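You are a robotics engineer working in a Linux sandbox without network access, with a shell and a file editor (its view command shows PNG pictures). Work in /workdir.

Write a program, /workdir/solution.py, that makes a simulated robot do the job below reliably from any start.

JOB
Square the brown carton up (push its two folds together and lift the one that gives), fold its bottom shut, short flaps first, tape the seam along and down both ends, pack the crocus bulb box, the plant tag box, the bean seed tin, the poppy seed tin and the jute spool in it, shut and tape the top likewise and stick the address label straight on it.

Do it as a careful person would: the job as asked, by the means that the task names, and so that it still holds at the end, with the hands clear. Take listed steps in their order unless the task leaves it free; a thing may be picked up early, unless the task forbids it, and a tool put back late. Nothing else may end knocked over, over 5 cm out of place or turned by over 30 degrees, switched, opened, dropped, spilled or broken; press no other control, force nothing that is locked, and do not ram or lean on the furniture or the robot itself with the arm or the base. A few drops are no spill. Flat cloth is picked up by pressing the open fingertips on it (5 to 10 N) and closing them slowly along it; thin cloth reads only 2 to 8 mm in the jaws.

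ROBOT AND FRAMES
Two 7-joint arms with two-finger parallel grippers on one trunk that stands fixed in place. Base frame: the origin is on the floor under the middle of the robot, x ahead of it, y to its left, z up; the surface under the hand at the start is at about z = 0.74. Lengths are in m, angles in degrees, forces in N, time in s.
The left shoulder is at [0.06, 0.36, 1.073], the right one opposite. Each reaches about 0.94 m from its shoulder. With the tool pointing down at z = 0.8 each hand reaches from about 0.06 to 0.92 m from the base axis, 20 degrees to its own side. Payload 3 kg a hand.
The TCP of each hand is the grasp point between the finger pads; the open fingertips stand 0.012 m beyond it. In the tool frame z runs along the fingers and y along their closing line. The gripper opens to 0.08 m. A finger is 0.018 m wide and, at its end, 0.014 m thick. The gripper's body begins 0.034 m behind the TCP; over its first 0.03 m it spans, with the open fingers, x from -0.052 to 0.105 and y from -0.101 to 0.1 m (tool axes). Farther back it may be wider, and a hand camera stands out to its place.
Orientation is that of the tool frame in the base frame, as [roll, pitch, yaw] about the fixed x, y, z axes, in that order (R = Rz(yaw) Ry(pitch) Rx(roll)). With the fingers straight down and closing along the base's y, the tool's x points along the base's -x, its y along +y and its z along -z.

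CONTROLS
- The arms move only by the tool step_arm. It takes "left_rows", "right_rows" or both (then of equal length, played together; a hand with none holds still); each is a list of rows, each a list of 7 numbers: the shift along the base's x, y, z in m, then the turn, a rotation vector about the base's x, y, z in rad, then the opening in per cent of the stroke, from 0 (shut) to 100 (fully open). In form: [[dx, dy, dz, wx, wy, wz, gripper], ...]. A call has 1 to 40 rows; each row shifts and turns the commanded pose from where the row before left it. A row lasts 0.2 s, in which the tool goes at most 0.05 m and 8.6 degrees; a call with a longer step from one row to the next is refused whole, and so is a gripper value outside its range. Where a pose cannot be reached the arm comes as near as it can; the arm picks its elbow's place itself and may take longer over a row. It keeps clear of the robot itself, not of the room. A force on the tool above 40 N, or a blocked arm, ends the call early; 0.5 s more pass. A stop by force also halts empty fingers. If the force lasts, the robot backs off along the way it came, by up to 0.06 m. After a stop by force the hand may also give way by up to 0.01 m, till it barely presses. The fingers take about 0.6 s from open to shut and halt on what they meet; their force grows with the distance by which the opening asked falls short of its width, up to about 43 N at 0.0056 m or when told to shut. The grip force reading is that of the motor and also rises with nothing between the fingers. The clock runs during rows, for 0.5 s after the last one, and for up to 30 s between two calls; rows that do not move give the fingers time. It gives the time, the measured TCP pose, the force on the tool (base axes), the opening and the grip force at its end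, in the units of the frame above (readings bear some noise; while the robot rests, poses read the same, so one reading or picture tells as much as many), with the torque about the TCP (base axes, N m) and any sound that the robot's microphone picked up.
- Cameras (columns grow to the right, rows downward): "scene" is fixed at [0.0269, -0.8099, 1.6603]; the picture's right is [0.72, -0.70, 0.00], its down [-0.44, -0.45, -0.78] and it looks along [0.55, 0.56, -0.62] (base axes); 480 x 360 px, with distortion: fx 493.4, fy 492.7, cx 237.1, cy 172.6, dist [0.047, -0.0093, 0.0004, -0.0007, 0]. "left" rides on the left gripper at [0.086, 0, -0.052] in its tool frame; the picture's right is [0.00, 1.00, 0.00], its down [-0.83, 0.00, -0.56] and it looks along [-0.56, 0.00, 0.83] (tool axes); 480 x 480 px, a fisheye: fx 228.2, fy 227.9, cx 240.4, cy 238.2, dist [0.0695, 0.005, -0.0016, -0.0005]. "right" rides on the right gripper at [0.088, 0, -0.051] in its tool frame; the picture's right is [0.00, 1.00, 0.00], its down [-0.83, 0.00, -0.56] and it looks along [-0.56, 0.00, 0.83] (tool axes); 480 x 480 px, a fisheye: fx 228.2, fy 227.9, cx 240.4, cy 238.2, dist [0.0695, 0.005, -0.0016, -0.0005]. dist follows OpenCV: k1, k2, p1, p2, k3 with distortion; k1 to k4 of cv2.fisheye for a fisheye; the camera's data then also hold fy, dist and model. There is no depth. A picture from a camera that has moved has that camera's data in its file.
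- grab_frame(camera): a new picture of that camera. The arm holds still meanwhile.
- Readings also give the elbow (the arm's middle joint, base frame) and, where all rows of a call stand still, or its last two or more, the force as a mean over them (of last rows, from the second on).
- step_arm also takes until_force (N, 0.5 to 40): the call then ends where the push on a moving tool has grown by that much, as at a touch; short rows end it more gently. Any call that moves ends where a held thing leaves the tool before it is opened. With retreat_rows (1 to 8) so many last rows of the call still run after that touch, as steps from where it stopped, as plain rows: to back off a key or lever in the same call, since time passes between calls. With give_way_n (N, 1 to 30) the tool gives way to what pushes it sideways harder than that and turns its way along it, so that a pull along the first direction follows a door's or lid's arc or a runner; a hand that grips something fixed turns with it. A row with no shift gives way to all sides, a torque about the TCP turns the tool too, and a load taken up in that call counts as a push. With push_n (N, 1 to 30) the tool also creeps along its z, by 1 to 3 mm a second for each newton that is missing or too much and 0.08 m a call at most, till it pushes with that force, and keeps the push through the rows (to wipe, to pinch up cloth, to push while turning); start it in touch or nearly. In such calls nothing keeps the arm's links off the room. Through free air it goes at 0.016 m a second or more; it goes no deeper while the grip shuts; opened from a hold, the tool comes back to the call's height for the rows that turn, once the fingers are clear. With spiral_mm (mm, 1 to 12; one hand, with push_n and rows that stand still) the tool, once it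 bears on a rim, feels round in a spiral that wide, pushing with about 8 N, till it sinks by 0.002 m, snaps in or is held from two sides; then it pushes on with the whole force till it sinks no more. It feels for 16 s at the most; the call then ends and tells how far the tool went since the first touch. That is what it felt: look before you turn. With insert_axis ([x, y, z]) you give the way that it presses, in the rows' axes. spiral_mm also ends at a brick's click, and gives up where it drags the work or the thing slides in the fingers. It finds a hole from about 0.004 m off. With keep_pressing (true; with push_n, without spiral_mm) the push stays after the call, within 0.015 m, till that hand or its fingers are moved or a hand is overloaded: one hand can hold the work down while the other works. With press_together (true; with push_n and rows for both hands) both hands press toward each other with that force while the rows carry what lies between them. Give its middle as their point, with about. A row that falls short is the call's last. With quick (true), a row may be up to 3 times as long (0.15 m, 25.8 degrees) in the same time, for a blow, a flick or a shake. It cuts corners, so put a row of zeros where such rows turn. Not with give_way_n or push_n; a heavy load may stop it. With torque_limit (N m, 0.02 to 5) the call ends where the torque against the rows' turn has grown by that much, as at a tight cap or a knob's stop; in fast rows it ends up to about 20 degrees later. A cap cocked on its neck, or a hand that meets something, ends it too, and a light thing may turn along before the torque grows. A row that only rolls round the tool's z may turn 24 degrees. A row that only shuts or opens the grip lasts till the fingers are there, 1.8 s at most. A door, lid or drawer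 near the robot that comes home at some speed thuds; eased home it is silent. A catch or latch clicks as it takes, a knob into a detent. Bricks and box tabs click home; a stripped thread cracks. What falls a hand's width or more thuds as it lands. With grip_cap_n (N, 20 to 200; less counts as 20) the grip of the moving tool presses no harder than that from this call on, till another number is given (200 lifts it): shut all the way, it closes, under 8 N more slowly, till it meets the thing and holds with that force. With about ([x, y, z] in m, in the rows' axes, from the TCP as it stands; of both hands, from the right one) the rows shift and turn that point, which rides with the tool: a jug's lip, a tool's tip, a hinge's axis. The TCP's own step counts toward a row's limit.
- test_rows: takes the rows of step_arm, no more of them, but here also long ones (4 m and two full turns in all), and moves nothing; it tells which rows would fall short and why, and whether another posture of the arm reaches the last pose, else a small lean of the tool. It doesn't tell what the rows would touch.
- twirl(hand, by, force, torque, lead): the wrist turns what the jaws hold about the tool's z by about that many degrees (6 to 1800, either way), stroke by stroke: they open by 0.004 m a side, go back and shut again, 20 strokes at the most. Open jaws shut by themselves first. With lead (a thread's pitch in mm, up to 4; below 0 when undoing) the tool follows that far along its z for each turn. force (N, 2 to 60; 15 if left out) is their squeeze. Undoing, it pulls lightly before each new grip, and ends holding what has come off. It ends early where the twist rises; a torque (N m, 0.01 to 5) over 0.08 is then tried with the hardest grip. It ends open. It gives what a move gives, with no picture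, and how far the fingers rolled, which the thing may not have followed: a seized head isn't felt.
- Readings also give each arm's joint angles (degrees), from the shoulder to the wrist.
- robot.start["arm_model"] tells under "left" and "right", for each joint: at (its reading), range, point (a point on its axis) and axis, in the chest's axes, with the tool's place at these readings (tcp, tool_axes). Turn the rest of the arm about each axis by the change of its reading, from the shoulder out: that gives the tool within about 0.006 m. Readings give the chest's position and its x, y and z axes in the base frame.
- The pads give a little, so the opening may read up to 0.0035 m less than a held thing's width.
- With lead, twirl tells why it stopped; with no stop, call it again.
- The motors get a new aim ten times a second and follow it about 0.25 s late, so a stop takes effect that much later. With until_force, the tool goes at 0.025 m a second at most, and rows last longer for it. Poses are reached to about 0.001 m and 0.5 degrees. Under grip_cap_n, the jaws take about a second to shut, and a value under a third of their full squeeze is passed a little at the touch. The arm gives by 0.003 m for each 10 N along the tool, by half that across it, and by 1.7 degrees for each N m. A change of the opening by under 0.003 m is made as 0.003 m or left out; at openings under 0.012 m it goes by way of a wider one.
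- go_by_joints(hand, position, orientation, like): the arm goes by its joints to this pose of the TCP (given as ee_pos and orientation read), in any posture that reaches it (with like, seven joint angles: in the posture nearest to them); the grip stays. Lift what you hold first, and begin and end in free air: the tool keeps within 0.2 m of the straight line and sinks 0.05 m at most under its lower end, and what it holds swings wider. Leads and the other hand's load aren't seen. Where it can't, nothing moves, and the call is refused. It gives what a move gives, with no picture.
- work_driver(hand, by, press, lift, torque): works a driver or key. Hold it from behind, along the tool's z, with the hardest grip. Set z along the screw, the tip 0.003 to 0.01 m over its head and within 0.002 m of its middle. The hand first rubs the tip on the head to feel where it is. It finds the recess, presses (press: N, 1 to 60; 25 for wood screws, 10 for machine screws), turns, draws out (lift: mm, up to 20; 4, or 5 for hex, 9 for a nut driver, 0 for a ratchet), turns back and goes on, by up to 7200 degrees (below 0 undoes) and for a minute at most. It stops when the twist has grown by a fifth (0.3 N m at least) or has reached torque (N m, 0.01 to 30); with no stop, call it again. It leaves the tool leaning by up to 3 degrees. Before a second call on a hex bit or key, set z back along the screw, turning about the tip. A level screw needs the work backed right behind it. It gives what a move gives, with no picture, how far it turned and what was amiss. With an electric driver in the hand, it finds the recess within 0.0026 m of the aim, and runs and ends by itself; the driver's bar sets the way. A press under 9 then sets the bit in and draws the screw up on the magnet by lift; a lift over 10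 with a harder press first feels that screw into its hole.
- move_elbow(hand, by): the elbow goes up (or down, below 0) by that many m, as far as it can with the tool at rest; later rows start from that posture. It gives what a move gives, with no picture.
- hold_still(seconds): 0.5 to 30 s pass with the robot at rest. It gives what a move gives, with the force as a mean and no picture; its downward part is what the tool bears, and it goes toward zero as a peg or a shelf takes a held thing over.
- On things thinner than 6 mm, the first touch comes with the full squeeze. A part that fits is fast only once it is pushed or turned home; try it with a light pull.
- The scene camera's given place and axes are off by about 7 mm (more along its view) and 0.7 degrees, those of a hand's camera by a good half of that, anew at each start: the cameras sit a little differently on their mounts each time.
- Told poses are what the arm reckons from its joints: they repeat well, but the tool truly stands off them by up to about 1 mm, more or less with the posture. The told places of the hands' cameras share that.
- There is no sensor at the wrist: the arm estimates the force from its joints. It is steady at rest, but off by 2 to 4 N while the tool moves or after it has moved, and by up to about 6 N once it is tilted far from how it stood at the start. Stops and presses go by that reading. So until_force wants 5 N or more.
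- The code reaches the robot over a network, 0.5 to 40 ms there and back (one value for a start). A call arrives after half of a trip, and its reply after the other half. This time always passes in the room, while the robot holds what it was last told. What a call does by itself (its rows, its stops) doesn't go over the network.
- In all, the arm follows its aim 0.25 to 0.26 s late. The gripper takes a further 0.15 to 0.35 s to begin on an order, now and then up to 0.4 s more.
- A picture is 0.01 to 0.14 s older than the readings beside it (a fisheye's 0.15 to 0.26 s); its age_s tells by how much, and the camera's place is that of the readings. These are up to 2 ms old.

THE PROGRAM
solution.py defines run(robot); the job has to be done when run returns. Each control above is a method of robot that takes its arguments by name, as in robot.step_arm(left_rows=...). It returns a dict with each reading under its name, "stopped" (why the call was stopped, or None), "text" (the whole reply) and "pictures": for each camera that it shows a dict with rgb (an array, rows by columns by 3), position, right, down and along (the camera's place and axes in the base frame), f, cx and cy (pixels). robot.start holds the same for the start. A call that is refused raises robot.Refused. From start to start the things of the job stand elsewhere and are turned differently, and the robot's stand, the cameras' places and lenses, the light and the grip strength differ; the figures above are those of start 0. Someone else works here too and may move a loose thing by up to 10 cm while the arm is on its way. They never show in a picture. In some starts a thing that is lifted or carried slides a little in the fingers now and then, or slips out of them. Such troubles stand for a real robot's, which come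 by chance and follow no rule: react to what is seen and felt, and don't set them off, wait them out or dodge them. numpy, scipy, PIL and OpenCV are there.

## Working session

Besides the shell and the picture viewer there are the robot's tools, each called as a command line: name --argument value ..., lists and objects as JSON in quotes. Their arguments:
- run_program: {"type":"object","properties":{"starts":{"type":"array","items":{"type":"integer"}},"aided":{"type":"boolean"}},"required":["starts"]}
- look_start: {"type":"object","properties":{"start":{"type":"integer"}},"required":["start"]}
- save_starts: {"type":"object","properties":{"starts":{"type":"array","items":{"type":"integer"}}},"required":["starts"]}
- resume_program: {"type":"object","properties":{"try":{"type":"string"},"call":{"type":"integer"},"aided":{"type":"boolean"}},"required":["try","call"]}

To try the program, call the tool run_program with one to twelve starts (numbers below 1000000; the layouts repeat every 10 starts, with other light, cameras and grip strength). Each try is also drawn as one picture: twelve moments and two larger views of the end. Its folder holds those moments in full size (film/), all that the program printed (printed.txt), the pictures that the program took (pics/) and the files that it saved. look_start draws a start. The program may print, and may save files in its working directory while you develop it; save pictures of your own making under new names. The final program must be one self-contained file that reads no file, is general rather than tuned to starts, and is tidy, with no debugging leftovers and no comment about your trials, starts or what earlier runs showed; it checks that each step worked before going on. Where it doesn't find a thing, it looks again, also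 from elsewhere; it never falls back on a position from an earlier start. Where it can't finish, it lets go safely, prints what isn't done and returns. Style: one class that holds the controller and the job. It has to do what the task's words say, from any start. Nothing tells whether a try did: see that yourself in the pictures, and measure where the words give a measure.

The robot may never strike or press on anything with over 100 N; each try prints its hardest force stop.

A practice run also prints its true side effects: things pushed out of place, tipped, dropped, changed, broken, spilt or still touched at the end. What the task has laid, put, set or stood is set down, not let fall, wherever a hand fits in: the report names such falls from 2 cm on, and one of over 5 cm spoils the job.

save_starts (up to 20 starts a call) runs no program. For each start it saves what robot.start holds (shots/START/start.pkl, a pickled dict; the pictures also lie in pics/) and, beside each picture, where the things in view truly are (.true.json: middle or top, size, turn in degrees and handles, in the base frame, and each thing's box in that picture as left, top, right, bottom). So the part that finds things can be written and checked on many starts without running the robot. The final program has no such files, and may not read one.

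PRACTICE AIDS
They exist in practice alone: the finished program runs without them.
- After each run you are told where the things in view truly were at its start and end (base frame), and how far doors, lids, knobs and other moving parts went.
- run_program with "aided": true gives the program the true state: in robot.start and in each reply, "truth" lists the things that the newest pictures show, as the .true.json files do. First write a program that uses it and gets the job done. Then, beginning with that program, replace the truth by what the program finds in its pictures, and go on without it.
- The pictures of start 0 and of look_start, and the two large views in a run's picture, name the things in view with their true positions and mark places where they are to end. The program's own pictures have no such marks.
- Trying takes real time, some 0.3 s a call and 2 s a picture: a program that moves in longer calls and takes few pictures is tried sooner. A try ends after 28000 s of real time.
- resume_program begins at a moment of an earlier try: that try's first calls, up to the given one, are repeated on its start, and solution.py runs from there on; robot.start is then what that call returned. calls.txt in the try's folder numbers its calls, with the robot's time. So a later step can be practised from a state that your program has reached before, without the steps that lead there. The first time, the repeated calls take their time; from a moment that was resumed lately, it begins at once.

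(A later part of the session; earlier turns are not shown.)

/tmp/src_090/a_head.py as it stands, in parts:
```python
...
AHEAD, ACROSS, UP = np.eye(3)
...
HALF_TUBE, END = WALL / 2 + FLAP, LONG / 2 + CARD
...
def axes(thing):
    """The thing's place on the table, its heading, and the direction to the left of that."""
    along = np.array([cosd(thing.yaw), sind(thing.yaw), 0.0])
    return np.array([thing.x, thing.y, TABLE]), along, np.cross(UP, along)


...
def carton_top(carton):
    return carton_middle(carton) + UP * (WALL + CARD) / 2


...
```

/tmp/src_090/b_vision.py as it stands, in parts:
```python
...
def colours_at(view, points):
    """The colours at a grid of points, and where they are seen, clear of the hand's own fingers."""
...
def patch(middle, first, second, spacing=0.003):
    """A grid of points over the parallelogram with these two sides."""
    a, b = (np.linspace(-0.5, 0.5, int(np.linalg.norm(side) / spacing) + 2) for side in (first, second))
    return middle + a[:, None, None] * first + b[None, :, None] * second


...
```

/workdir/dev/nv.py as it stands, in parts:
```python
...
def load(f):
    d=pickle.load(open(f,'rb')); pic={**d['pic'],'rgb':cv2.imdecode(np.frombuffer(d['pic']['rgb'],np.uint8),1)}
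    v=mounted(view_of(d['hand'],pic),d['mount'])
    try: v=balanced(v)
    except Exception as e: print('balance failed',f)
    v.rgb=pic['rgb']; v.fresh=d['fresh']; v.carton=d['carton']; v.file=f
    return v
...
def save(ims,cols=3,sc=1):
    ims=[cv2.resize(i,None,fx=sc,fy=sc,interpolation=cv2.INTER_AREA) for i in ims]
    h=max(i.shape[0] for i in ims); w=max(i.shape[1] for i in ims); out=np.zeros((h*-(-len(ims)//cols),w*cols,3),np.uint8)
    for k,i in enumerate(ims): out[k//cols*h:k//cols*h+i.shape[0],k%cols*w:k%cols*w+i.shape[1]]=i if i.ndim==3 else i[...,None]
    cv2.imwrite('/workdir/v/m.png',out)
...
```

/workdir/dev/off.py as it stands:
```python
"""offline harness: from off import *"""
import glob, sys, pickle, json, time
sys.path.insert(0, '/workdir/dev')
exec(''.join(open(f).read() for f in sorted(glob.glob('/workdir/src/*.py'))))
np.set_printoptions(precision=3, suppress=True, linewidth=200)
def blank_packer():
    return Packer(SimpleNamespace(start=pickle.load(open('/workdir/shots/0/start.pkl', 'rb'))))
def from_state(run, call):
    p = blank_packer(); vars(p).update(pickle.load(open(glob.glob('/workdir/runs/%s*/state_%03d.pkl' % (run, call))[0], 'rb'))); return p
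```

```bash
cd /workdir && cat src/b_vision.py
```

```text
# What the cameras see. A view is a hand camera's place, turn, lens and colours, the colours being
# scaled so that the table is white. A frame is a view redrawn as by a pinhole aimed at one thing.

# Hue, its leeway, and the least chroma.
HUES = {"card": (52, 21, 0.15), "jute spool": (52, 21, 0.16), "crocus bulb box": (-72, 35, 0.2),
        "plant tag box": (85, 14, 0.22), "bean seed tin": (155, 25, 0.22),
        "poppy seed tin": (-5, 25, 0.22), "roll": (52, 24, 0.37), "tape": (56, 22, 0.47)}
GRAIN = 0.0015                                  # about what a pixel covers on the table


def ramp(value, low, high):
    return np.clip((value - low) / (high - low), 0, 1)


def likeness(colours, kind):
    """How much each of these colours is like that kind of thing, from 0 to 1."""
    red, green, blue = np.moveaxis(np.log(colours + 0.035), -1, 0)
    if kind == "gun":
        return np.maximum(likeness(colours, "roll"), likeness(colours, "bean seed tin"))
    if kind == "black":
        return ramp(green, -0.9, -1.4) * ramp(red - blue, 0.15, 0.05)
    if kind == "white":
        return ramp(green, -0.7, -0.3) * ramp(red - blue, 0.3, 0.15)
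    if kind == "floor":
        return ramp(red - blue, -0.06, -0.14)
    hue, leeway, chroma = HUES[kind]
    off = abs(wrap(np.degrees(np.arctan2(green - blue, red - green)) - hue))
    return ramp(off / leeway, 1.3, 0.7) * ramp(np.hypot(red - green, green - blue) / chroma, 0.7, 1.3)


def view_of(hand, picture):
    turn = Rotation.from_matrix(np.column_stack([picture[key] for key in ("right", "down", "along")]))
    return SimpleNamespace(hand=hand, place=np.array(picture["position"]), turn=turn.as_matrix(),
                           focal=(picture["f"], picture["fy"]), centre=(picture["cx"], picture["cy"]),
                           dist=picture["dist"], colours=cv2.GaussianBlur(np.float32(picture["rgb"]), (0, 0), 0.6))


def balanced(view):
    """The view with its colours scaled so that the bare table is white."""
    points = patch(np.array([0.78, -0.12, TABLE]), AHEAD * 0.42, ACROSS * 1.2, 0.006)
    colours, seen = colours_at(view, points)
    weights = (np.linalg.norm(points - view.place, axis=2) ** -3 * np.where(points[..., 0] < 0.88, 1, 0.001))[seen]
    picks = colours[seen][np.searchsorted(np.cumsum(weights), np.linspace(0, 0.999, 999) * weights.sum())]
    for share in (94, 50):
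        white = np.median(picks[picks[:, 2] >= np.percentile(picks[:, 2], share)], 0)
        picks = picks[np.ptp(np.log((picks + 1) / white), axis=1) < 0.22]
    return altered(view, colours=view.colours / white)


def mounted(view, mount):
    """The view with its camera shifted and turned a little in its own axes."""
    return altered(view, place=view.place + view.turn @ mount[:3],
                   turn=view.turn @ Rotation.from_rotvec(mount[3:]).as_matrix())


def colours_at(view, points):
    """The colours at a grid of points, and where they are seen, clear of the hand's own fingers."""
    local = (points - view.place) @ view.turn
    radius = np.hypot(local[..., 0], local[..., 1]) + 1e-9
    angle = np.arctan2(radius, local[..., 2])
    bent = angle * np.polyval([*view.dist[::-1], 1], angle ** 2) / radius
    across, down = (local[..., axis] * bent * view.focal[axis] for axis in (0, 1))
    seen = ((np.hypot(across, down) < 245) & (np.maximum(abs(across), -down) < 234) & (down < 125)
            & ((down < 40) | (abs(across) < 62)))
    return cv2.remap(view.colours, np.float32(across + view.centre[0]),
                     np.float32(down + view.centre[1]), cv2.INTER_LINEAR), seen


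def share_at(views, points, kind):
    """The mean likeness at a grid of points, over the views that see each."""
    total = count = 0
    for view in views:
        colours, seen = colours_at(view, points)
        total, count = total + likeness(colours, kind) * seen, count + seen
    return total / np.maximum(count, 1)


def patch(middle, first, second, spacing=0.003):
    """A grid of points over the parallelogram with these two sides."""
    a, b = (np.linspace(-0.5, 0.5, int(np.linalg.norm(side) / spacing) + 2) for side in (first, second))
    return middle + a[:, None, None] * first + b[None, :, None] * second


def framed(view, parts, slack, kind, hidden=()):
    """The frame of these parts with some room round them, blind to the hidden parts."""
    corners = np.vstack(parts)
    toward = (corners.min(0) + corners.max(0)) / 2 - view.place
    turn = pointing(toward, view.turn[:, 0])
    local = (corners - view.place) @ turn
    spread = abs(local[:, :2] / np.maximum(local[:, 2:], 0.02)).max() + slack / np.linalg.norm(toward)
    focal = min(240, 750 * np.linalg.norm(toward))
    half = int(focal * min(spread, 1.5)) + 12
    rays = patch(turn[:, 2] * focal, 2 * half * turn[:, 1], 2 * half * turn[:, 0], 1.0001)
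    colours, seen = colours_at(view, view.place + rays)
    like = np.float32(likeness(colours, kind))
    like = np.maximum(like, binary_erosion(binary_fill_holes(like > 0.5), iterations=2))
    shaded = ramp(colours[..., 2], 0.2, 0.12) * (kind != "black")
    if kind != "black":
        colours = colours - 0.9 * colours.mean(2, keepdims=True)        # shadows don't move such edges
    frame = SimpleNamespace(view=view, turn=turn, focal=focal, half=half, step=half // 70 + 1,
                            colours=colours, like=like)
    hidden = [part for part in hidden if min((part - view.place) @ turn[:, 2]) > 0.02]
    frame.seen = seen & (silhouette(frame, hidden) == 0) if hidden else seen
    frame.votes = (np.maximum(2 * like - 1, shaded - 1) * frame.seen)[::frame.step, ::frame.step]
    return frame


def pixels(frame, points):
    local = (points - frame.view.place) @ frame.turn
    return frame.focal * local[:, :2] / np.maximum(local[:, 2:], 0.02) + frame.half


def silhouette(frame, parts, step=1):
    mask = np.zeros(frame.like[::step, ::step].shape, np.uint8)
    spots = np.int32(np.round(pixels(frame, np.vstack(parts)) * 16 / step))
    for part in np.split(spots, np.cumsum([len(part) for part in parts])[:-1]):
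        cv2.fillConvexPoly(mask, cv2.convexHull(part), 1, shift=4)
    return mask


def overlap(frames, parts):
    """Pixels of the right colour that the parts cover, less those of the wrong one."""
    return sum(frame.step ** 2 * frame.votes[silhouette(frame, parts, frame.step) > 0].sum()
               for frame in frames)


def outline(frame, parts):
    """Spots along the silhouette, their outward normals, and the two corners that each is between."""
    corners, mask = pixels(frame, np.vstack(parts)), binary_fill_holes(silhouette(frame, parts))
    starts = np.cumsum([0] + [len(part) for part in parts])
    hulls = [first + cv2.convexHull(np.float32(corners[first:last]), returnPoints=False).ravel()
             for first, last in zip(starts, starts[1:])]
    ends = np.vstack([np.column_stack([hull, np.roll(hull, -1)]) for hull in hulls])
    counts = np.int32(np.minimum(np.linalg.norm(corners[ends[:, 1]] - corners[ends[:, 0]], axis=1), 999) / 3 + 0.6)
    shares = np.concatenate([(np.arange(count) + 0.5) / max(count, 1) for count in counts])[:, None]
    ends = np.repeat(ends, counts, 0)
    ways = corners[ends[:, 1]] - corners[ends[:, 0]]
    spots = corners[ends[:, 0]] + shares * ways
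    normals = ways[:, ::-1] * (1, -1) / np.linalg.norm(ways, axis=1, keepdims=True)
    beyond = np.int32(np.round(spots + 1.6 * normals))
    keep = np.all((beyond > 0) & (beyond < len(mask)), 1)
    keep[keep] = ~mask[beyond[keep, 1], beyond[keep, 0]]
    return spots[keep], normals[keep], ends[keep]


def edges_near(frame, parts, reach):
    """Where the thing's colour ends near the parts' outline: rays in the camera's axes, the corners
    that each should pass between, and the number of spots that were in sight."""
    spots, normals, ends = outline(frame, parts)
    offsets = np.arange(-reach - 4, reach + 5)
    lines = np.float32(spots[:, None] + offsets[:, None] * normals[:, None])
    if not len(lines):
        return np.zeros((0, 3)), ends, 0
    like, colours, seen = (cv2.remap(np.float32(image), lines, None, cv2.INTER_LINEAR)
                           for image in (frame.like, frame.colours, frame.seen))
    falls = cv2.filter2D(like, -1, np.array([[1, 1, 1, 0, -1, -1, -1]]) / 3)[:, 4:-4]
    best = np.argmax(falls - 0.2 * abs(offsets[4:-4]) / reach, 1)
    rows = np.arange(len(best))[:, None]
    around = colours[rows, best[:, None] + np.arange(9)]
    inner, outer = around[:, :2].mean(1, keepdims=True), around[:, -2:].mean(1, keepdims=True)
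    inside = np.sum((around - outer) * (inner - outer), 2) / (np.sum((inner - outer) ** 2, 2) + 1e-6)
    spots = spots + normals * (best - reach - 2.5 + np.clip(inside[:, 2:-2], 0, 1).sum(1))[:, None]
    in_sight = seen.min(1) > 0.99
    found = in_sight & (falls.max(1) > 0.4)
    rays = np.column_stack([spots - frame.half, np.full(len(spots), frame.focal)])[found]
    rays *= frame.focal / np.linalg.norm(rays, axis=1, keepdims=True)
    return rays @ frame.turn.T @ frame.view.turn, ends[found], in_sight.sum()


def misses(view, corners, rays, ends):
    """By how many pixels the rays pass the edges between those corners."""
    local = (corners - view.place) @ view.turn
    normals = np.cross(local[ends[:, 0]], local[ends[:, 1]])
    return np.sum(normals * rays, 1) / np.linalg.norm(normals, axis=1)


def nudged(thing, by):
    """The thing with its figures changed by so many degrees, or grains along its own axes."""
    thing = moved(thing, by.get("x", 0) * GRAIN, by.get("y", 0) * GRAIN)
    return altered(thing, **{key: getattr(thing, key) + by[key] for key in by if key not in ("x", "y")})


def figures(thing):
    """The figures of a thing that its outline tells."""
    keys, stance = ["x", "y", "yaw"], getattr(thing, "stance", None)
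    if stance == UPRIGHT:
        return keys + ["shear"] + [name for name in FLAPS if getattr(thing, name) < 75]
    return keys + ["shear"] if stance == LYING and thing.shear > 10 else keys


def rough_fit(frames, model, guess, strides, keys):
    """Steps these figures of a thing till its model covers the most of its colour."""
    def merit(thing):
        return overlap(frames, model(thing)) - sum(
            8 * abs(getattr(thing, key) - getattr(guess, key)) for key in keys if key in FLAPS)

    best, most = guess, merit(guess)
    for stride in strides:
        for _ in range(8):
            before = best
            for key, sign in itertools.product(keys, (1, -1)):
                trial = nudged(best, {key: sign * stride})
                if (value := merit(trial)) > most:
                    best, most = trial, value
            if best is before:
                break
    return altered(best, cover=most)


def fine_fit(frames, model, thing):
    """Lays the model's outline on the edges seen. Its match is the share that lies on one."""
    keys = figures(thing)
    for reach in (8, 4, 3):
        edges = [edges_near(frame, model(thing), reach) for frame in frames]

        def errors(by):
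            corners = np.vstack(model(nudged(thing, dict(zip(keys, by)))))
            return np.concatenate([misses(frame.view, corners, rays, ends)
                                   for frame, (rays, ends, _) in zip(frames, edges)] + [0.3 * by])

        fit = least_squares(errors, np.zeros(len(keys)), loss="cauchy", f_scale=reach / 4,
                            diff_step=1e-3, max_nfev=8)
        thing = nudged(thing, dict(zip(keys, fit.x)))
    hits = np.sum(abs(fit.fun[:-len(keys)]) < 1.5)
    return altered(thing, match=hits / max(20, sum(count for _, _, count in edges)))


def fitted(views, kind, model, guesses, slack, hidden=()):
    """The best fit of a model to the views, starting from the likeliest of these guesses."""
    frames = [framed(view, [part for guess in guesses for part in model(guess)], slack, kind, hidden)
              for view in views]
    strides = [stride for stride in (24, 12, 6, 3) if stride * GRAIN <= slack]
    guesses = sorted(guesses, key=lambda guess: -overlap(frames, model(guess)))[:5]
    rough = []
    for keys in {("x", "y", "yaw"), tuple(figures(guesses[0]))}:
        rough += sorted((rough_fit(frames, model, guess, strides, keys) for guess in guesses),
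                        key=lambda thing: -thing.cover)[:3]
    return best_of(fine_fit(frames, model, thing) for thing in rough)


def best_of(things, least=-1.0):
    """The thing that matches best, or None if none matches that well."""
    return max((thing for thing in things if thing.match > least), key=lambda thing: thing.match, default=None)


def blobs(views, kind, height, size, but=()):
    """Places on the table where that colour shows at that height, away from the parts named."""
    points = patch(np.array([0.75, -0.14, TABLE + height]), AHEAD * 0.5, ACROSS * 1.2, 0.004)
    score = cv2.blur(share_at(views, points, kind), (round(size / 0.004),) * 2)
    for part in but:
        hull = cv2.convexHull(np.int32((part[:, 1::-1] - points[0, 0, 1::-1]) / 0.004))
        cv2.fillConvexPoly(score, hull, 0)
    while score.max() > 0.25:
        place = points[np.unravel_index(score.argmax(), score.shape)]
        yield SimpleNamespace(x=place[0], y=place[1], yaw=0.0)
        score[np.linalg.norm(points - place, axis=2) < size + 0.025] = 0


def find_blank(views):
    shape = dict(shear=2.0, stance=LYING, taped=False, **dict.fromkeys(FLAPS, 0.0))
    return best_of((fitted(views, "card", carton_parts,
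                           [altered(spot, yaw=yaw, **shape) for yaw in (-90.0, -120.0, -60.0)], 0.06)
                    for spot in blobs(views, "card", 0.005, 0.22)), 0.3)


def carton_variants(carton):
    """The shapes that a step may leave the carton in if it doesn't go as planned."""
    unfolded = dict.fromkeys(FLAPS, 0.0)
    if carton.stance == LYING:
        changes = [dict(shear=shear) for shear in (2.0, 25.0, 56.0)] + [dict(stance=UPRIGHT, shear=56.0)]
    elif carton.stance == ON_END:
        changes = [dict(stance=UPRIGHT)]
    else:
        changes = [dict(left=long, right=long, near=short, far=short)
                   for long in (-70.0, -35.0, 0.0, 50.0) for short in (0.0, 88.0) if long <= short]
        changes.append(dict.fromkeys(FLAPS, 90.0))
        if carton.left > 80 or carton.taped and carton.near < 20:
            changes.append(dict(unfolded, stance=ON_END, taped=True))
    return [carton] + [altered(carton, **change) for change in changes]


def find_carton(views, guess, doubted=False):
    found = [fitted(views, "card", carton_parts, [guess], 0.03)]
    if doubted or found[0].match < 0.65:
        shifts = list(itertools.product(np.arange(-0.12, 0.13, 0.04), repeat=2))
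        for variant in carton_variants(guess):
            guesses = [altered(moved(variant, *shift), yaw=variant.yaw + turn)
                       for shift in shifts for turn in (-25, 0, 25)]
            other = fitted(views, "card", carton_parts, guesses, 0.03)
            found.append(altered(other, match=other.match - 0.05))
    return best_of(found, 0.52)


def find_good(views, name, carton, gun, last=None):
    """A good on the table, whichever way up it is: where it was last seen, or else anywhere."""
    long, wide, high = GOODS[name]
    hidden = carton_parts(carton) + grown(gun_parts(gun))
    same_colour = {"jute spool": hidden, "bean seed tin": hidden[-3:]}.get(name, ())
    postures = [(GOODS[name], None if name.endswith("box") else 2)]
    if name.endswith("box"):
        postures += [((long, high, wide), None), ((wide, high, long), None)]
    elif name.endswith("tin"):
        postures += [((high, long, wide), 0)]

    def fits(spot):
        middle = patch(axes(spot)[0] + UP * high / 2, AHEAD * 0.02, ACROSS * 0.02)
        clear = [view for view in views if share_at([view], middle, name).mean() > 0.45]
        for size, axis in postures if clear else ():
            guesses = [SimpleNamespace(x=spot.x, y=spot.y, yaw=yaw, name=name, size=size, axis=axis)
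                       for yaw in np.arange(0.0, 1 if axis == 2 else 180, 30)]
            good = fitted(clear, name, good_parts, guesses, 0.02, same_colour)
            yield altered(good, match=good.match - 0.1 * (size != GOODS[name]))

    return (last and best_of(fits(last), 0.55)
            or best_of((good for spot in blobs(views, name, 0.7 * high, 0.025, hidden) for good in fits(spot)), 0.55))


def find_packed(views, name, carton):
    """A good that shows inside the open carton, with the spot that it is nearest to. The spool has
    the card's own colour, and shows by its dark hole."""
    foot, along, left = axes(carton)
    points = patch(foot + UP * 0.045, along * (LONG + 0.03), left * (WIDE + 0.03), 0.002)
    ring = np.uint8(abs(np.hypot(*np.mgrid[-8:9, -8:9]) - 7) < 0.5)
    score = 0
    for view in views:
        share = cv2.blur(share_at([view], points, name), (13, 13))
        if name == "jute spool":
            light = np.log(colours_at(view, points)[0][..., 0] + 0.02)
            share *= 4 * (cv2.erode(light, ring) - cv2.blur(light, (3, 3)))
        score = np.maximum(score, share[17:-17, 17:-17])
    if score.max() < 0.5:
        return None
    offset = points[17:-17, 17:-17][np.unravel_index(score.argmax(), score.shape)] - foot
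    spots = {"near": -along * 0.7, "far": along * 0.7, "left": left, "right": -left}
    return SimpleNamespace(name=name, size=GOODS[name], axis=None if name.endswith("box") else 2,
                           spot=max(spots, key=lambda spot: spots[spot] @ offset))


def gun_colours(gun):
    """The parts of the gun that are green or orange."""
    return gun_parts(gun)[:2]


def green_bars(views):
    """Places and headings at which something like the gun's handle shows, the likeliest first."""
    points = patch(np.array([0.72, -0.36, TABLE + 0.035]), AHEAD * 0.6, ACROSS * 0.9, 0.004)
    green, grid = np.float32(share_at(views, points, "bean seed tin")), np.mgrid[-17:18, -17:18] * 0.004
    scores = []
    for yaw in range(0, 180, 6):
        along, across = abs(np.tensordot(about(UP, -yaw)[:2, :2], grid, 1))
        bar = (along < 0.06) * np.select([across < 0.011, across < 0.033], [1, -0.5])
        scores.append(cv2.filter2D(green, -1, bar / np.sum(bar > 0)))
    score, yaws = np.max(scores, 0), np.argmax(scores, 0) * 6.0
    while score.max() > 0.2:
        best = np.unravel_index(score.argmax(), score.shape)
        yield SimpleNamespace(x=points[best][0], y=points[best][1], yaw=yaws[best])
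        score[np.linalg.norm(points - points[best], axis=2) < 0.08] = 0


def find_gun(views, last=None):
    """The gun, where it was last seen or else anywhere. When it lies the wrong way up, a steel
    plate covers most of its roll."""
    def fits(guesses):
        for gun in (fitted(views, "gun", gun_colours, [guess], 0.02) for guess in guesses):
            _, along, left = axes(gun)
            handle, roll = (part.mean(0) + UP * 0.012 for part in gun_colours(gun))
            handle, roll = (max(share_at([view], points, kind).mean() for view in views)
                            for points, kind in ((patch(handle, along * 0.1, left * 0.01), "bean seed tin"),
                                                 (patch(roll, along * 0.08, left * 0.08), "gun")))
            if handle > 0.6 and (0.12 < roll < 0.55 if gun.flipped else roll > 0.4):
                yield gun

    return (last and best_of(fits([last]), 0.6) or best_of(fits(
        moved(altered(bar, yaw=bar.yaw - half, flipped=flipped), 0.056)
        for bar in itertools.islice(green_bars(views), 3) for half in (0, 180) for flipped in (False, True)), 0.42))


def find_feeder(views, last=None):
    def body(label):
        return feeder_parts(label)[:1]

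    if last and (found := best_of([fitted(views, "black", body, [last], 0.0)], 0.6)):
        return found
    return best_of((fitted(views, "black", body,
                           [moved(altered(spot, yaw=yaw), -0.03) for yaw in (-30.0, 0.0, 30.0)], 0.03)
                    for spot in blobs(views, "black", 0.04, 0.11)), 0.5)


def find_label(views, last):
    """The label, if it still lies on its feeder."""
    label = find_feeder(views, last)
    if label:
        foot, along, left = axes(label)
        middle = foot + along * 0.02 + UP * LABEL_HEIGHT
        if share_at(views, patch(middle, along * 0.06, left * 0.06), "white").mean() > 0.4:
            return label
    return None


def label_on_carton(views, carton):
    """The label's angle to the seam, or None unless all of it lies on the carton's top."""
    _, along, left = axes(carton)
    top = patch(carton_top(carton), left * (WIDE - 0.01), along * (LONG - 0.01), 0.001)
    white = cv2.morphologyEx(np.uint8(share_at(views, top, "white") > 0.5), cv2.MORPH_OPEN, np.ones((3, 3)))
    if white.sum() < 2000:
        return None
    _, sides, angle = cv2.minAreaRect(cv2.findNonZero(white))
    whole = np.allclose(sorted(sides), (LABEL_WIDE * 1000, LABEL_LONG * 1000), atol=10)
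    return wrap(angle + 90 * (sides[0] < sides[1]), 180) if whole else None


def tape_shares(view, carton, way):
    """How much of the seam's one half, and of the wall at that end, is under tape."""
    _, along, left = axes(carton)
    top, out = carton_top(carton), along * way
    return [share_at([view], patch(middle, side, left * 0.014), "tape").mean()
            for middle, side in ((top + out * 0.06, along * 0.09),
                                 (top + out * END - UP * 0.025, UP * 0.03))]


def gun_in_hand(view, place, turn):
    """How the held gun's handle lies in the hand, from how wide it looks along its length: by how
    many degrees its nose droops about the closing line, and how deep it lies in the fingers."""
    angles = np.arange(90, 37, -0.25)[:, None]
    ways = UP * sind(angles) - AHEAD * cosd(angles)
    rays = ways[:, None] + ACROSS * np.arange(-250, 251)[:, None] / 250
    colours = colours_at(view, view.place + rays @ turn.T)[0] + 0.004
    green = cv2.blur(np.log(colours[..., 1] / colours[..., 0]), (3, 3))
    handle = np.uint8(green[:200] > np.median(green[170:, 240:260]) / 2)
    widths = np.array([np.ptp(np.flatnonzero(row)) + 1 if row.any() else 1
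                       for row in cv2.morphologyEx(handle, cv2.MORPH_OPEN, np.ones((25, 9)))])
    edge = (view.place - place) @ turn + ways[:200] * HANDLE_WIDE * 250 / widths[:, None]
    slope, depth = siegelslopes(edge[:, 2], edge[:, 0])
    return np.array([-np.degrees(np.arctan(slope)), depth])


def find_table_edge(views):
    floor = share_at(views, patch(np.array([0.55, -0.14, TABLE]), AHEAD * 0.3, ACROSS, 0.004), "floor")
    return 0.4 + 0.3 * float(np.median(floor.mean(0)))


def calibration(views, blank):
    """How each camera sits off its told place, from the flat carton's outline in several views."""
    by = np.zeros(15)

    def state(by):
        mounts = dict(zip(SIDE, by[3:].reshape(2, 6) * np.repeat([0.004, 0.007], 3)))
        return mounts, altered(blank, x=blank.x + by[0] / 100, y=blank.y + by[1] / 100, yaw=blank.yaw + by[2])

    for reach in (12, 6, 3):
        mounts, parts = state(by)[0], carton_parts(state(by)[1])
        edges = [edges_near(framed(mounted(view, mounts[view.hand]), parts, 0.02, "card"), parts, reach)
                 for view in views]

        def errors(by):
            mounts, corners = state(by)[0], np.vstack(carton_parts(state(by)[1]))
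            return np.concatenate([np.arcsinh(misses(mounted(view, mounts[view.hand]), corners, rays, ends))
                                   for view, (rays, ends, _) in zip(views, edges)] + [5 * by[3:]])

        by = least_squares(errors, by, max_nfev=12).x
    return state(by)
```

```bash
cd /workdir && cat dev/aid.py dev/conf.py; cat dev/nv.py; cat dev/tp.py; ls runs | tail -12; ls runs/090_start43 | head -30
```

```text
# ======================================================================= development hooks
import builtins, pickle, base64, sys, traceback, time, json
np.set_printoptions(precision=4, suppress=True, linewidth=200)
_print = builtins.print
def log(*a):
    with open('log.txt', 'a') as f: _print(*a, file=f)
def print(*a):
    _print(*a); log('PRINT', *a)
def short(t):
    if t is None: return 'None'
    return ' '.join('%s=%s' % (k, ('%.4f' % v if k in 'xy' else '%.1f' % v) if isinstance(v, float) else v) for k, v in vars(t).items() if k not in ('size',))

class Spy:
    def __init__(s, robot, n):
        s.r = robot; s.start = robot.start; s.Refused = robot.Refused; s.n = n; s.T = {}; s.fresh = {}; s.pics = {}
        s.note(robot.start)
    def note(s, o):
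        for e in o.get('truth') or []:
            k = e['name'].replace('brown carton ', ''); s.T[k] = e; s.fresh[k] = e
    def __getattr__(s, name):
        f = getattr(s.r, name)
        def call(**k):
            o = f(**k); s.n += 1
            st = [x.name for x in traceback.extract_stack()[:-1] if x.name not in ('move', 'travel', 'hop', 'grip', 'wait', 'unwind', '<listcomp>', 'call')]
            fr = [x for x in traceback.extract_stack()[:-1] if x.name not in ('move', 'travel', 'hop', 'grip', 'wait', 'unwind', '<listcomp>', 'call')][-1]
            if name == 'grab_frame':
                s.note(o); s.pics.update(o['pictures']); return o
            s.fresh = {}
            extra = [l for l in o['text'].split('\n') if l and not any(l.startswith(x) for x in ('time', 'left_', 'right_', 'chest', 'left joints', 'right joints', 'stops so far'))]
            hs = [h for h in SIDE if h + '_rows' in k or k.get('hand') == h]
            log('  %d %s:%d t%.0f' % (s.n, fr.name, fr.lineno, o['time']), ' | '.join('%s %s F%s w%.1f/%.0f j%s' % (h[0], np.round(np.array(o[h + '_ee_pos']) * 1000).astype(int).tolist(), np.round(o[h + '_contact_force']).astype(int).tolist(), o[h + '_grip_width'] * 1000, o[h + '_finger_force'], [round(x) for x in o[h + '_joint angles']]) for h in hs).replace(', ', ','), '!! %s' % extra if extra else '')
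            return o
        return call

def truth_carton(F, guess):
    wall = dict(right='front', left='back', far='left' if guess.taped else 'right', near='right' if guess.taped else 'left')
    end = 'top' if guess.taped else 'bottom'
    c = altered(guess)
    for n in FLAPS:
        e = F.get('%s %s flap' % (wall[n], end))
        if e: setattr(c, n, float(e['now']))
    sh = [F[k]['now'] for k in ('left wall', 'right wall') if k in F] + [180 - F[k]['now'] for k in ('back wall',) if k in F]
    if sh: c.shear = float(180 - sh[0] if c.taped else sh[0])
    obs = []
    for i, n in enumerate(hinges(c)):
        for j, k in enumerate(('brown carton' if wall[n] == 'front' else wall[n] + ' wall', '%s %s flap' % (wall[n], end))):
            if k in F: obs.append((3 * i + j, np.array(F[k]['centre'])))
    if len(obs) < 2: return None, None
    def res(v):
        P = carton_parts(altered(c, x=v[0], y=v[1], yaw=v[2]))
        return np.concatenate([P[i].mean(0) - p for i, p in obs])
    r = least_squares(res, [c.x, c.y, c.yaw], x_scale=[0.01, 0.01, 5])
    return altered(c, x=float(r.x[0]), y=float(r.x[1]), yaw=float(r.x[2])), np.abs(r.fun).max()

def truth_gun(e):
    h = e['handles'][0]; a = float(e['yaw'])
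    return SimpleNamespace(x=h[0] + 0.062 * cosd(a), y=h[1] + 0.062 * sind(a), yaw=a)
def truth_label(e):
    return SimpleNamespace(x=e['centre'][0], y=e['centre'][1], yaw=float(wrap(e['yaw'] + 90, 180)))

def diff(c, t, keys=('x', 'y', 'yaw')):
    if t is None: return 'no truth'
    return 'err ' + ','.join('%.0f' % ((getattr(c, k) - getattr(t, k)) * 1000 if k in 'xy' else wrap(getattr(c, k) - getattr(t, k), 180)) for k in keys)
def brief(c):
    return '(%.3f,%.3f,%.0f)' % (c.x, c.y, c.yaw) + (' %s%s sh%.0f f%s' % (c.stance[:2], 'T' * c.taped, c.shear, [round(getattr(c, k)) for k in FLAPS]) if hasattr(c, 'shear') else '') + ' m%.2f' % getattr(c, 'match', 0)
P = None
def spied(name, report):
    f = globals()[name]
    def g(*a, **k):
        t0 = time.process_time(); r = f(*a, **k)
        try: line = report(r, *a, **k)
        except Exception as e: line = 'report failed %r' % e
        if line: log('SEE', P.robot.n, name[5:] if name.startswith('find') else name, line, '%.0fs' % (time.process_time() - t0))
        return r
    globals()[name] = g
def rep_carton(r, views, guess=None, doubted=False):
    if not r: return 'NONE'
    t, e = truth_carton(P.robot.fresh, r)
    return brief(r) + ' ' + diff(r, t, ('x', 'y', 'yaw', 'shear', *FLAPS)) + (' RES %.3f' % e if e and e > 0.006 else '') + ' DOUBT' * doubted
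def rep_thing(key, conv):
    def rep(r, views, *a, **k):
        n = key or a[0]; e = P.robot.fresh.get(n)
        if not r: return n + ' NONE' + (' truth %s tilt %.0f' % (np.round(e['centre'], 3), e['tilt']) if e else '')
        return '%s %s %s%s' % (n[:6] * (not key), brief(r), diff(r, e and conv(e), ('x', 'y', 'yaw')[:2 + (getattr(r, 'axis', 0) != 2)]), ' TILT %.0f' % e['tilt'] if e and e['tilt'] > 20 else '') + ' FLIPPED' * getattr(r, 'flipped', 0) + ' ODD' * (not key and r.size != GOODS[n])
    return rep
spied('find_carton', rep_carton); spied('find_blank', rep_carton)
spied('calibration', lambda r, *a: rep_carton(r[1], None) + ' %s' % [np.round(m * np.repeat([1000, 57.3], 3), 1).tolist() for m in r[0].values()])
spied('find_good', rep_thing(None, lambda e: SimpleNamespace(x=e['centre'][0], y=e['centre'][1], yaw=e['yaw'])))
spied('find_gun', rep_thing('green tape gun', truth_gun)); spied('find_feeder', rep_thing('address label', truth_label))
spied('fitted', lambda r, views, kind, model, guesses, slack, *a: slack == 0.012 and len(views) == 1 and '%s m%.2f d%.0f' % (kind[:6], r.match, 1000 * apart(r, guesses[0])))
for _n in ('find_packed', 'find_table_edge', 'gun_in_hand', 'tape_shares', 'label_on_carton'): spied(_n, lambda r, *a: str(np.round(r, 3) if r is not None and not hasattr(r, 'spot') else r and r.spot))

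class Aided(Packer):
    def look(s, *hands):
        views = Packer.look(s, *hands); st = traceback.extract_stack()
        kind = next(x.name for x in st[::-1] if x.name in STEPS + ['see_carton', 'see_tape', 'see_near', 'look_out', 'reach_for_gun', 'run'])
        for v in views:
            pic = s.robot.pics[v.hand]
            with open('see_%03d_%s_%s.pkl' % (s.robot.n, kind, v.hand), 'wb') as f:
                pickle.dump(dict(hand=v.hand, mount=s.mounts[v.hand], pic={**pic, 'rgb': cv2.imencode('.png', np.ascontiguousarray(pic['rgb']))[1].tobytes()}, fresh=s.robot.fresh, carton=s.carton), f)
        return views
    def recover(s):
        s.robot.grab_frame(camera='scene'); Packer.recover(s)
    def move_good(s, planner, plan):
        log('GOOD', plan.good.name, plan.hand, plan.spot, round(plan.cost)); Packer.move_good(s, planner, plan)

def checkpointed(name):
    f = getattr(Aided, name)
    def g(s, *a, **k):
        if not getattr(s, '_depth', 0):
            state = {k: v for k, v in vars(s).items() if k not in ('robot', 'reply')}
            with open('state_%03d.pkl' % s.robot.n, 'wb') as fh: pickle.dump(state, fh)
            log('STEP', name, 'call', s.robot.n)
            if name == STOP: raise SystemExit
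        s._depth = getattr(s, '_depth', 0) + 1
        try: return f(s, *a, **k)
        except Exception as e:
            if s._depth == 1: log('MISHAP', str(e)[:90], [(x.name, x.lineno) for x in traceback.extract_tb(e.__traceback__) if x.name not in ('g', 'move', 'travel', 'hop')])
            raise
        finally: s._depth -= 1
    g.__name__ = name; g.__doc__ = f.__doc__
    setattr(Aided, name, g)
for _n in STEPS: checkpointed(_n)

def run(robot):
    global P
    P = p = Aided(Spy(robot, RESUME_CALL))
    if RESUME: vars(p).update(pickle.loads(base64.b64decode(RESUME)))
    if RESUME: PATCH(p)
    try: p.work()
    except BaseException as e:
        log('EXC', ''.join(traceback.format_exception(e)[-4:]))
        for c in ('scene', 'left', 'right'): p.robot.grab_frame(camera=c)
    log('END', p.robot.n)
STEPS = 'survey open_tube stand_up square_tube fold_short_flaps fold_long_flaps tape_seam tip_on_end tip_upright spread_long_flaps raise_long_flaps pack_one stick_label turn_for_folding clear_lane push_aside check_seam press_label tidy_gun drag_gun recover'.split()
def PATCH(p):
    pass
"""new-format views offline"""
from off import *
import os
def load(f):
    d=pickle.load(open(f,'rb')); pic={**d['pic'],'rgb':cv2.imdecode(np.frombuffer(d['pic']['rgb'],np.uint8),1)}
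    v=mounted(view_of(d['hand'],pic),d['mount'])
    try: v=balanced(v)
    except Exception as e: print('balance failed',f)
    v.rgb=pic['rgb']; v.fresh=d['fresh']; v.carton=d['carton']; v.file=f
    return v
def views(run,call):
    return [load(f) for f in sorted(glob.glob('/workdir/runs/%s/see_%03d_*.pkl'%(run,call)))]
def proj(v,P):
    l=(P-v.place)@v.turn; r=np.hypot(l[:,0],l[:,1])+1e-9; a=np.arctan2(r,l[:,2]); b=a*np.polyval([*v.dist[::-1],1],a**2)/r
    return np.column_stack([l[:,0]*b*v.focal[0]+v.centre[0],l[:,1]*b*v.focal[1]+v.centre[1]])
def overlay(v,parts=(),col=(0,255,0),im=None):
    im=np.ascontiguousarray(v.rgb[...,::-1]).copy() if im is None else im
    for p in parts:
        ed=[(i,j) for i in range(8) for j in range(i) if bin(i^j).count('1')==1] if len(p)==8 else [(i,i//18*18+(i+1)%18) for i in range(len(p))]
        for i,j in ed:
            q=proj(v,np.linspace(p[i],p[j],6)); cv2.polylines(im,[np.int32(q*16)],False,col,1,cv2.LINE_AA,4)
    return im
def save(ims,cols=3,sc=1):
    ims=[cv2.resize(i,None,fx=sc,fy=sc,interpolation=cv2.INTER_AREA) for i in ims]
    h=max(i.shape[0] for i in ims); w=max(i.shape[1] for i in ims); out=np.zeros((h*-(-len(ims)//cols),w*cols,3),np.uint8)
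    for k,i in enumerate(ims): out[k//cols*h:k//cols*h+i.shape[0],k%cols*w:k%cols*w+i.shape[1]]=i if i.ndim==3 else i[...,None]
    cv2.imwrite('/workdir/v/m.png',out)
src_aid=open('/workdir/dev/aid.py').read(); exec(src_aid[src_aid.index('def truth_carton'):src_aid.index('P = None')])
"""tp.py RUN: one line for each taping pass"""
import sys,re,glob
for d in sorted(glob.glob('/workdir/runs/%s*'%sys.argv[1])):
    out=None
    for l in open(d+'/log.txt'):
        m=re.match(r'  (\d+) (\w+):(\d+) t\d+ r \[(.*?)\] F\[(.*?)\] w([\d.]+)/(\d+)',l)
        if l.startswith('SEE') and (' alike' in l or ' gun_in' in l): out=d[-2:]+' @'+l.split()[1]+' '+' '.join(l.split()[3:-1])+':'
        elif out and m:
            snd='r'*l.count('rip')+'S'*l.count('snap'); F=m[5].split(',')
            if m[2]=='press': out+=' p%s(%s)%s'%(F[0],m[6][1:],snd)
            elif m[2]=='put_down' and not snd: print(out); out=None
            else: out+=' %s/%s%s'%(F[0],F[2],snd) if len(sys.argv)>2 else ' '+(snd or '.')
        elif l.startswith('MISHAP') and out: print(out,'MISHAP'); out=None
        elif 'tape_shares' in l and '[1. 1.]' not in l: print('      ',l.split('shares')[1][:-4])
088_start20
089_start20
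090_start40
090_start41
090_start42
090_start43
090_start44
090_start45
090_start46
090_start47
090_start48
090_start49
calls.txt
film
film.png
log.txt
pics
printed.txt
see_003_look_out_left.pkl
see_003_look_out_right.pkl
see_006_survey_left.pkl
see_006_survey_right.pkl
see_009_survey_left.pkl
see_009_survey_right.pkl
see_011_see_near_right.pkl
see_013_clear_lane_right.pkl
see_029_see_carton_left.pkl
see_029_see_carton_right.pkl
see_040_see_carton_left.pkl
see_040_see_carton_right.pkl
see_050_see_carton_left.pkl
see_050_see_carton_right.pkl
see_070_see_carton_left.pkl
see_070_see_carton_right.pkl
see_082_see_carton_left.pkl
see_082_see_carton_right.pkl
see_096_see_carton_left.pkl
see_096_see_carton_right.pkl
see_105_see_carton_left.pkl
see_105_see_carton_right.pkl
see_109_see_near_right.pkl
see_111_reach_for_gun_right.pkl
```

```bash
cd /workdir/dev && cat > t_seam.py <<'EOF'
"""t_seam.py RUN: rectified seam (near wall | near half | far half | far wall) for each tape check"""
from nv import *
import sys
ims=[]
for d in sorted(glob.glob('/workdir/runs/%s*'%sys.argv[1])):
    for f in sorted(glob.glob(d+'/see_*_see_tape_left.pkl')):
        L=load(f); R=load(f.replace('_left','_right')); c=L.carton
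        _,a,l=axes(c); top=carton_top(c)
        def pic(v,m,s1,s2):
            col,seen=colours_at(v,patch(m,s1,s2,0.001)); return np.uint8(np.clip(col[...,::-1]*230,0,255))
        row=[pic(L,top-a*END-UP*0.035,l*0.07,UP*0.07),pic(L,top-a*END/2,l*0.07,a*END),pic(R,top+a*END/2,l*0.07,a*END),pic(R,top+a*END-UP*0.035,l*0.07,-UP*0.07)]
        h=min(r.shape[0] for r in row); im=np.ascontiguousarray(np.hstack([r[:h] for r in row]))
        cv2.putText(im,d[-2:]+('T' if c.taped else 'B'),(0,10),0,0.4,(255,255,255))
        ims.append(im)
save(ims,cols=2,sc=1.4)
EOF
python3 t_seam.py 090
```

```text
(no output)
```

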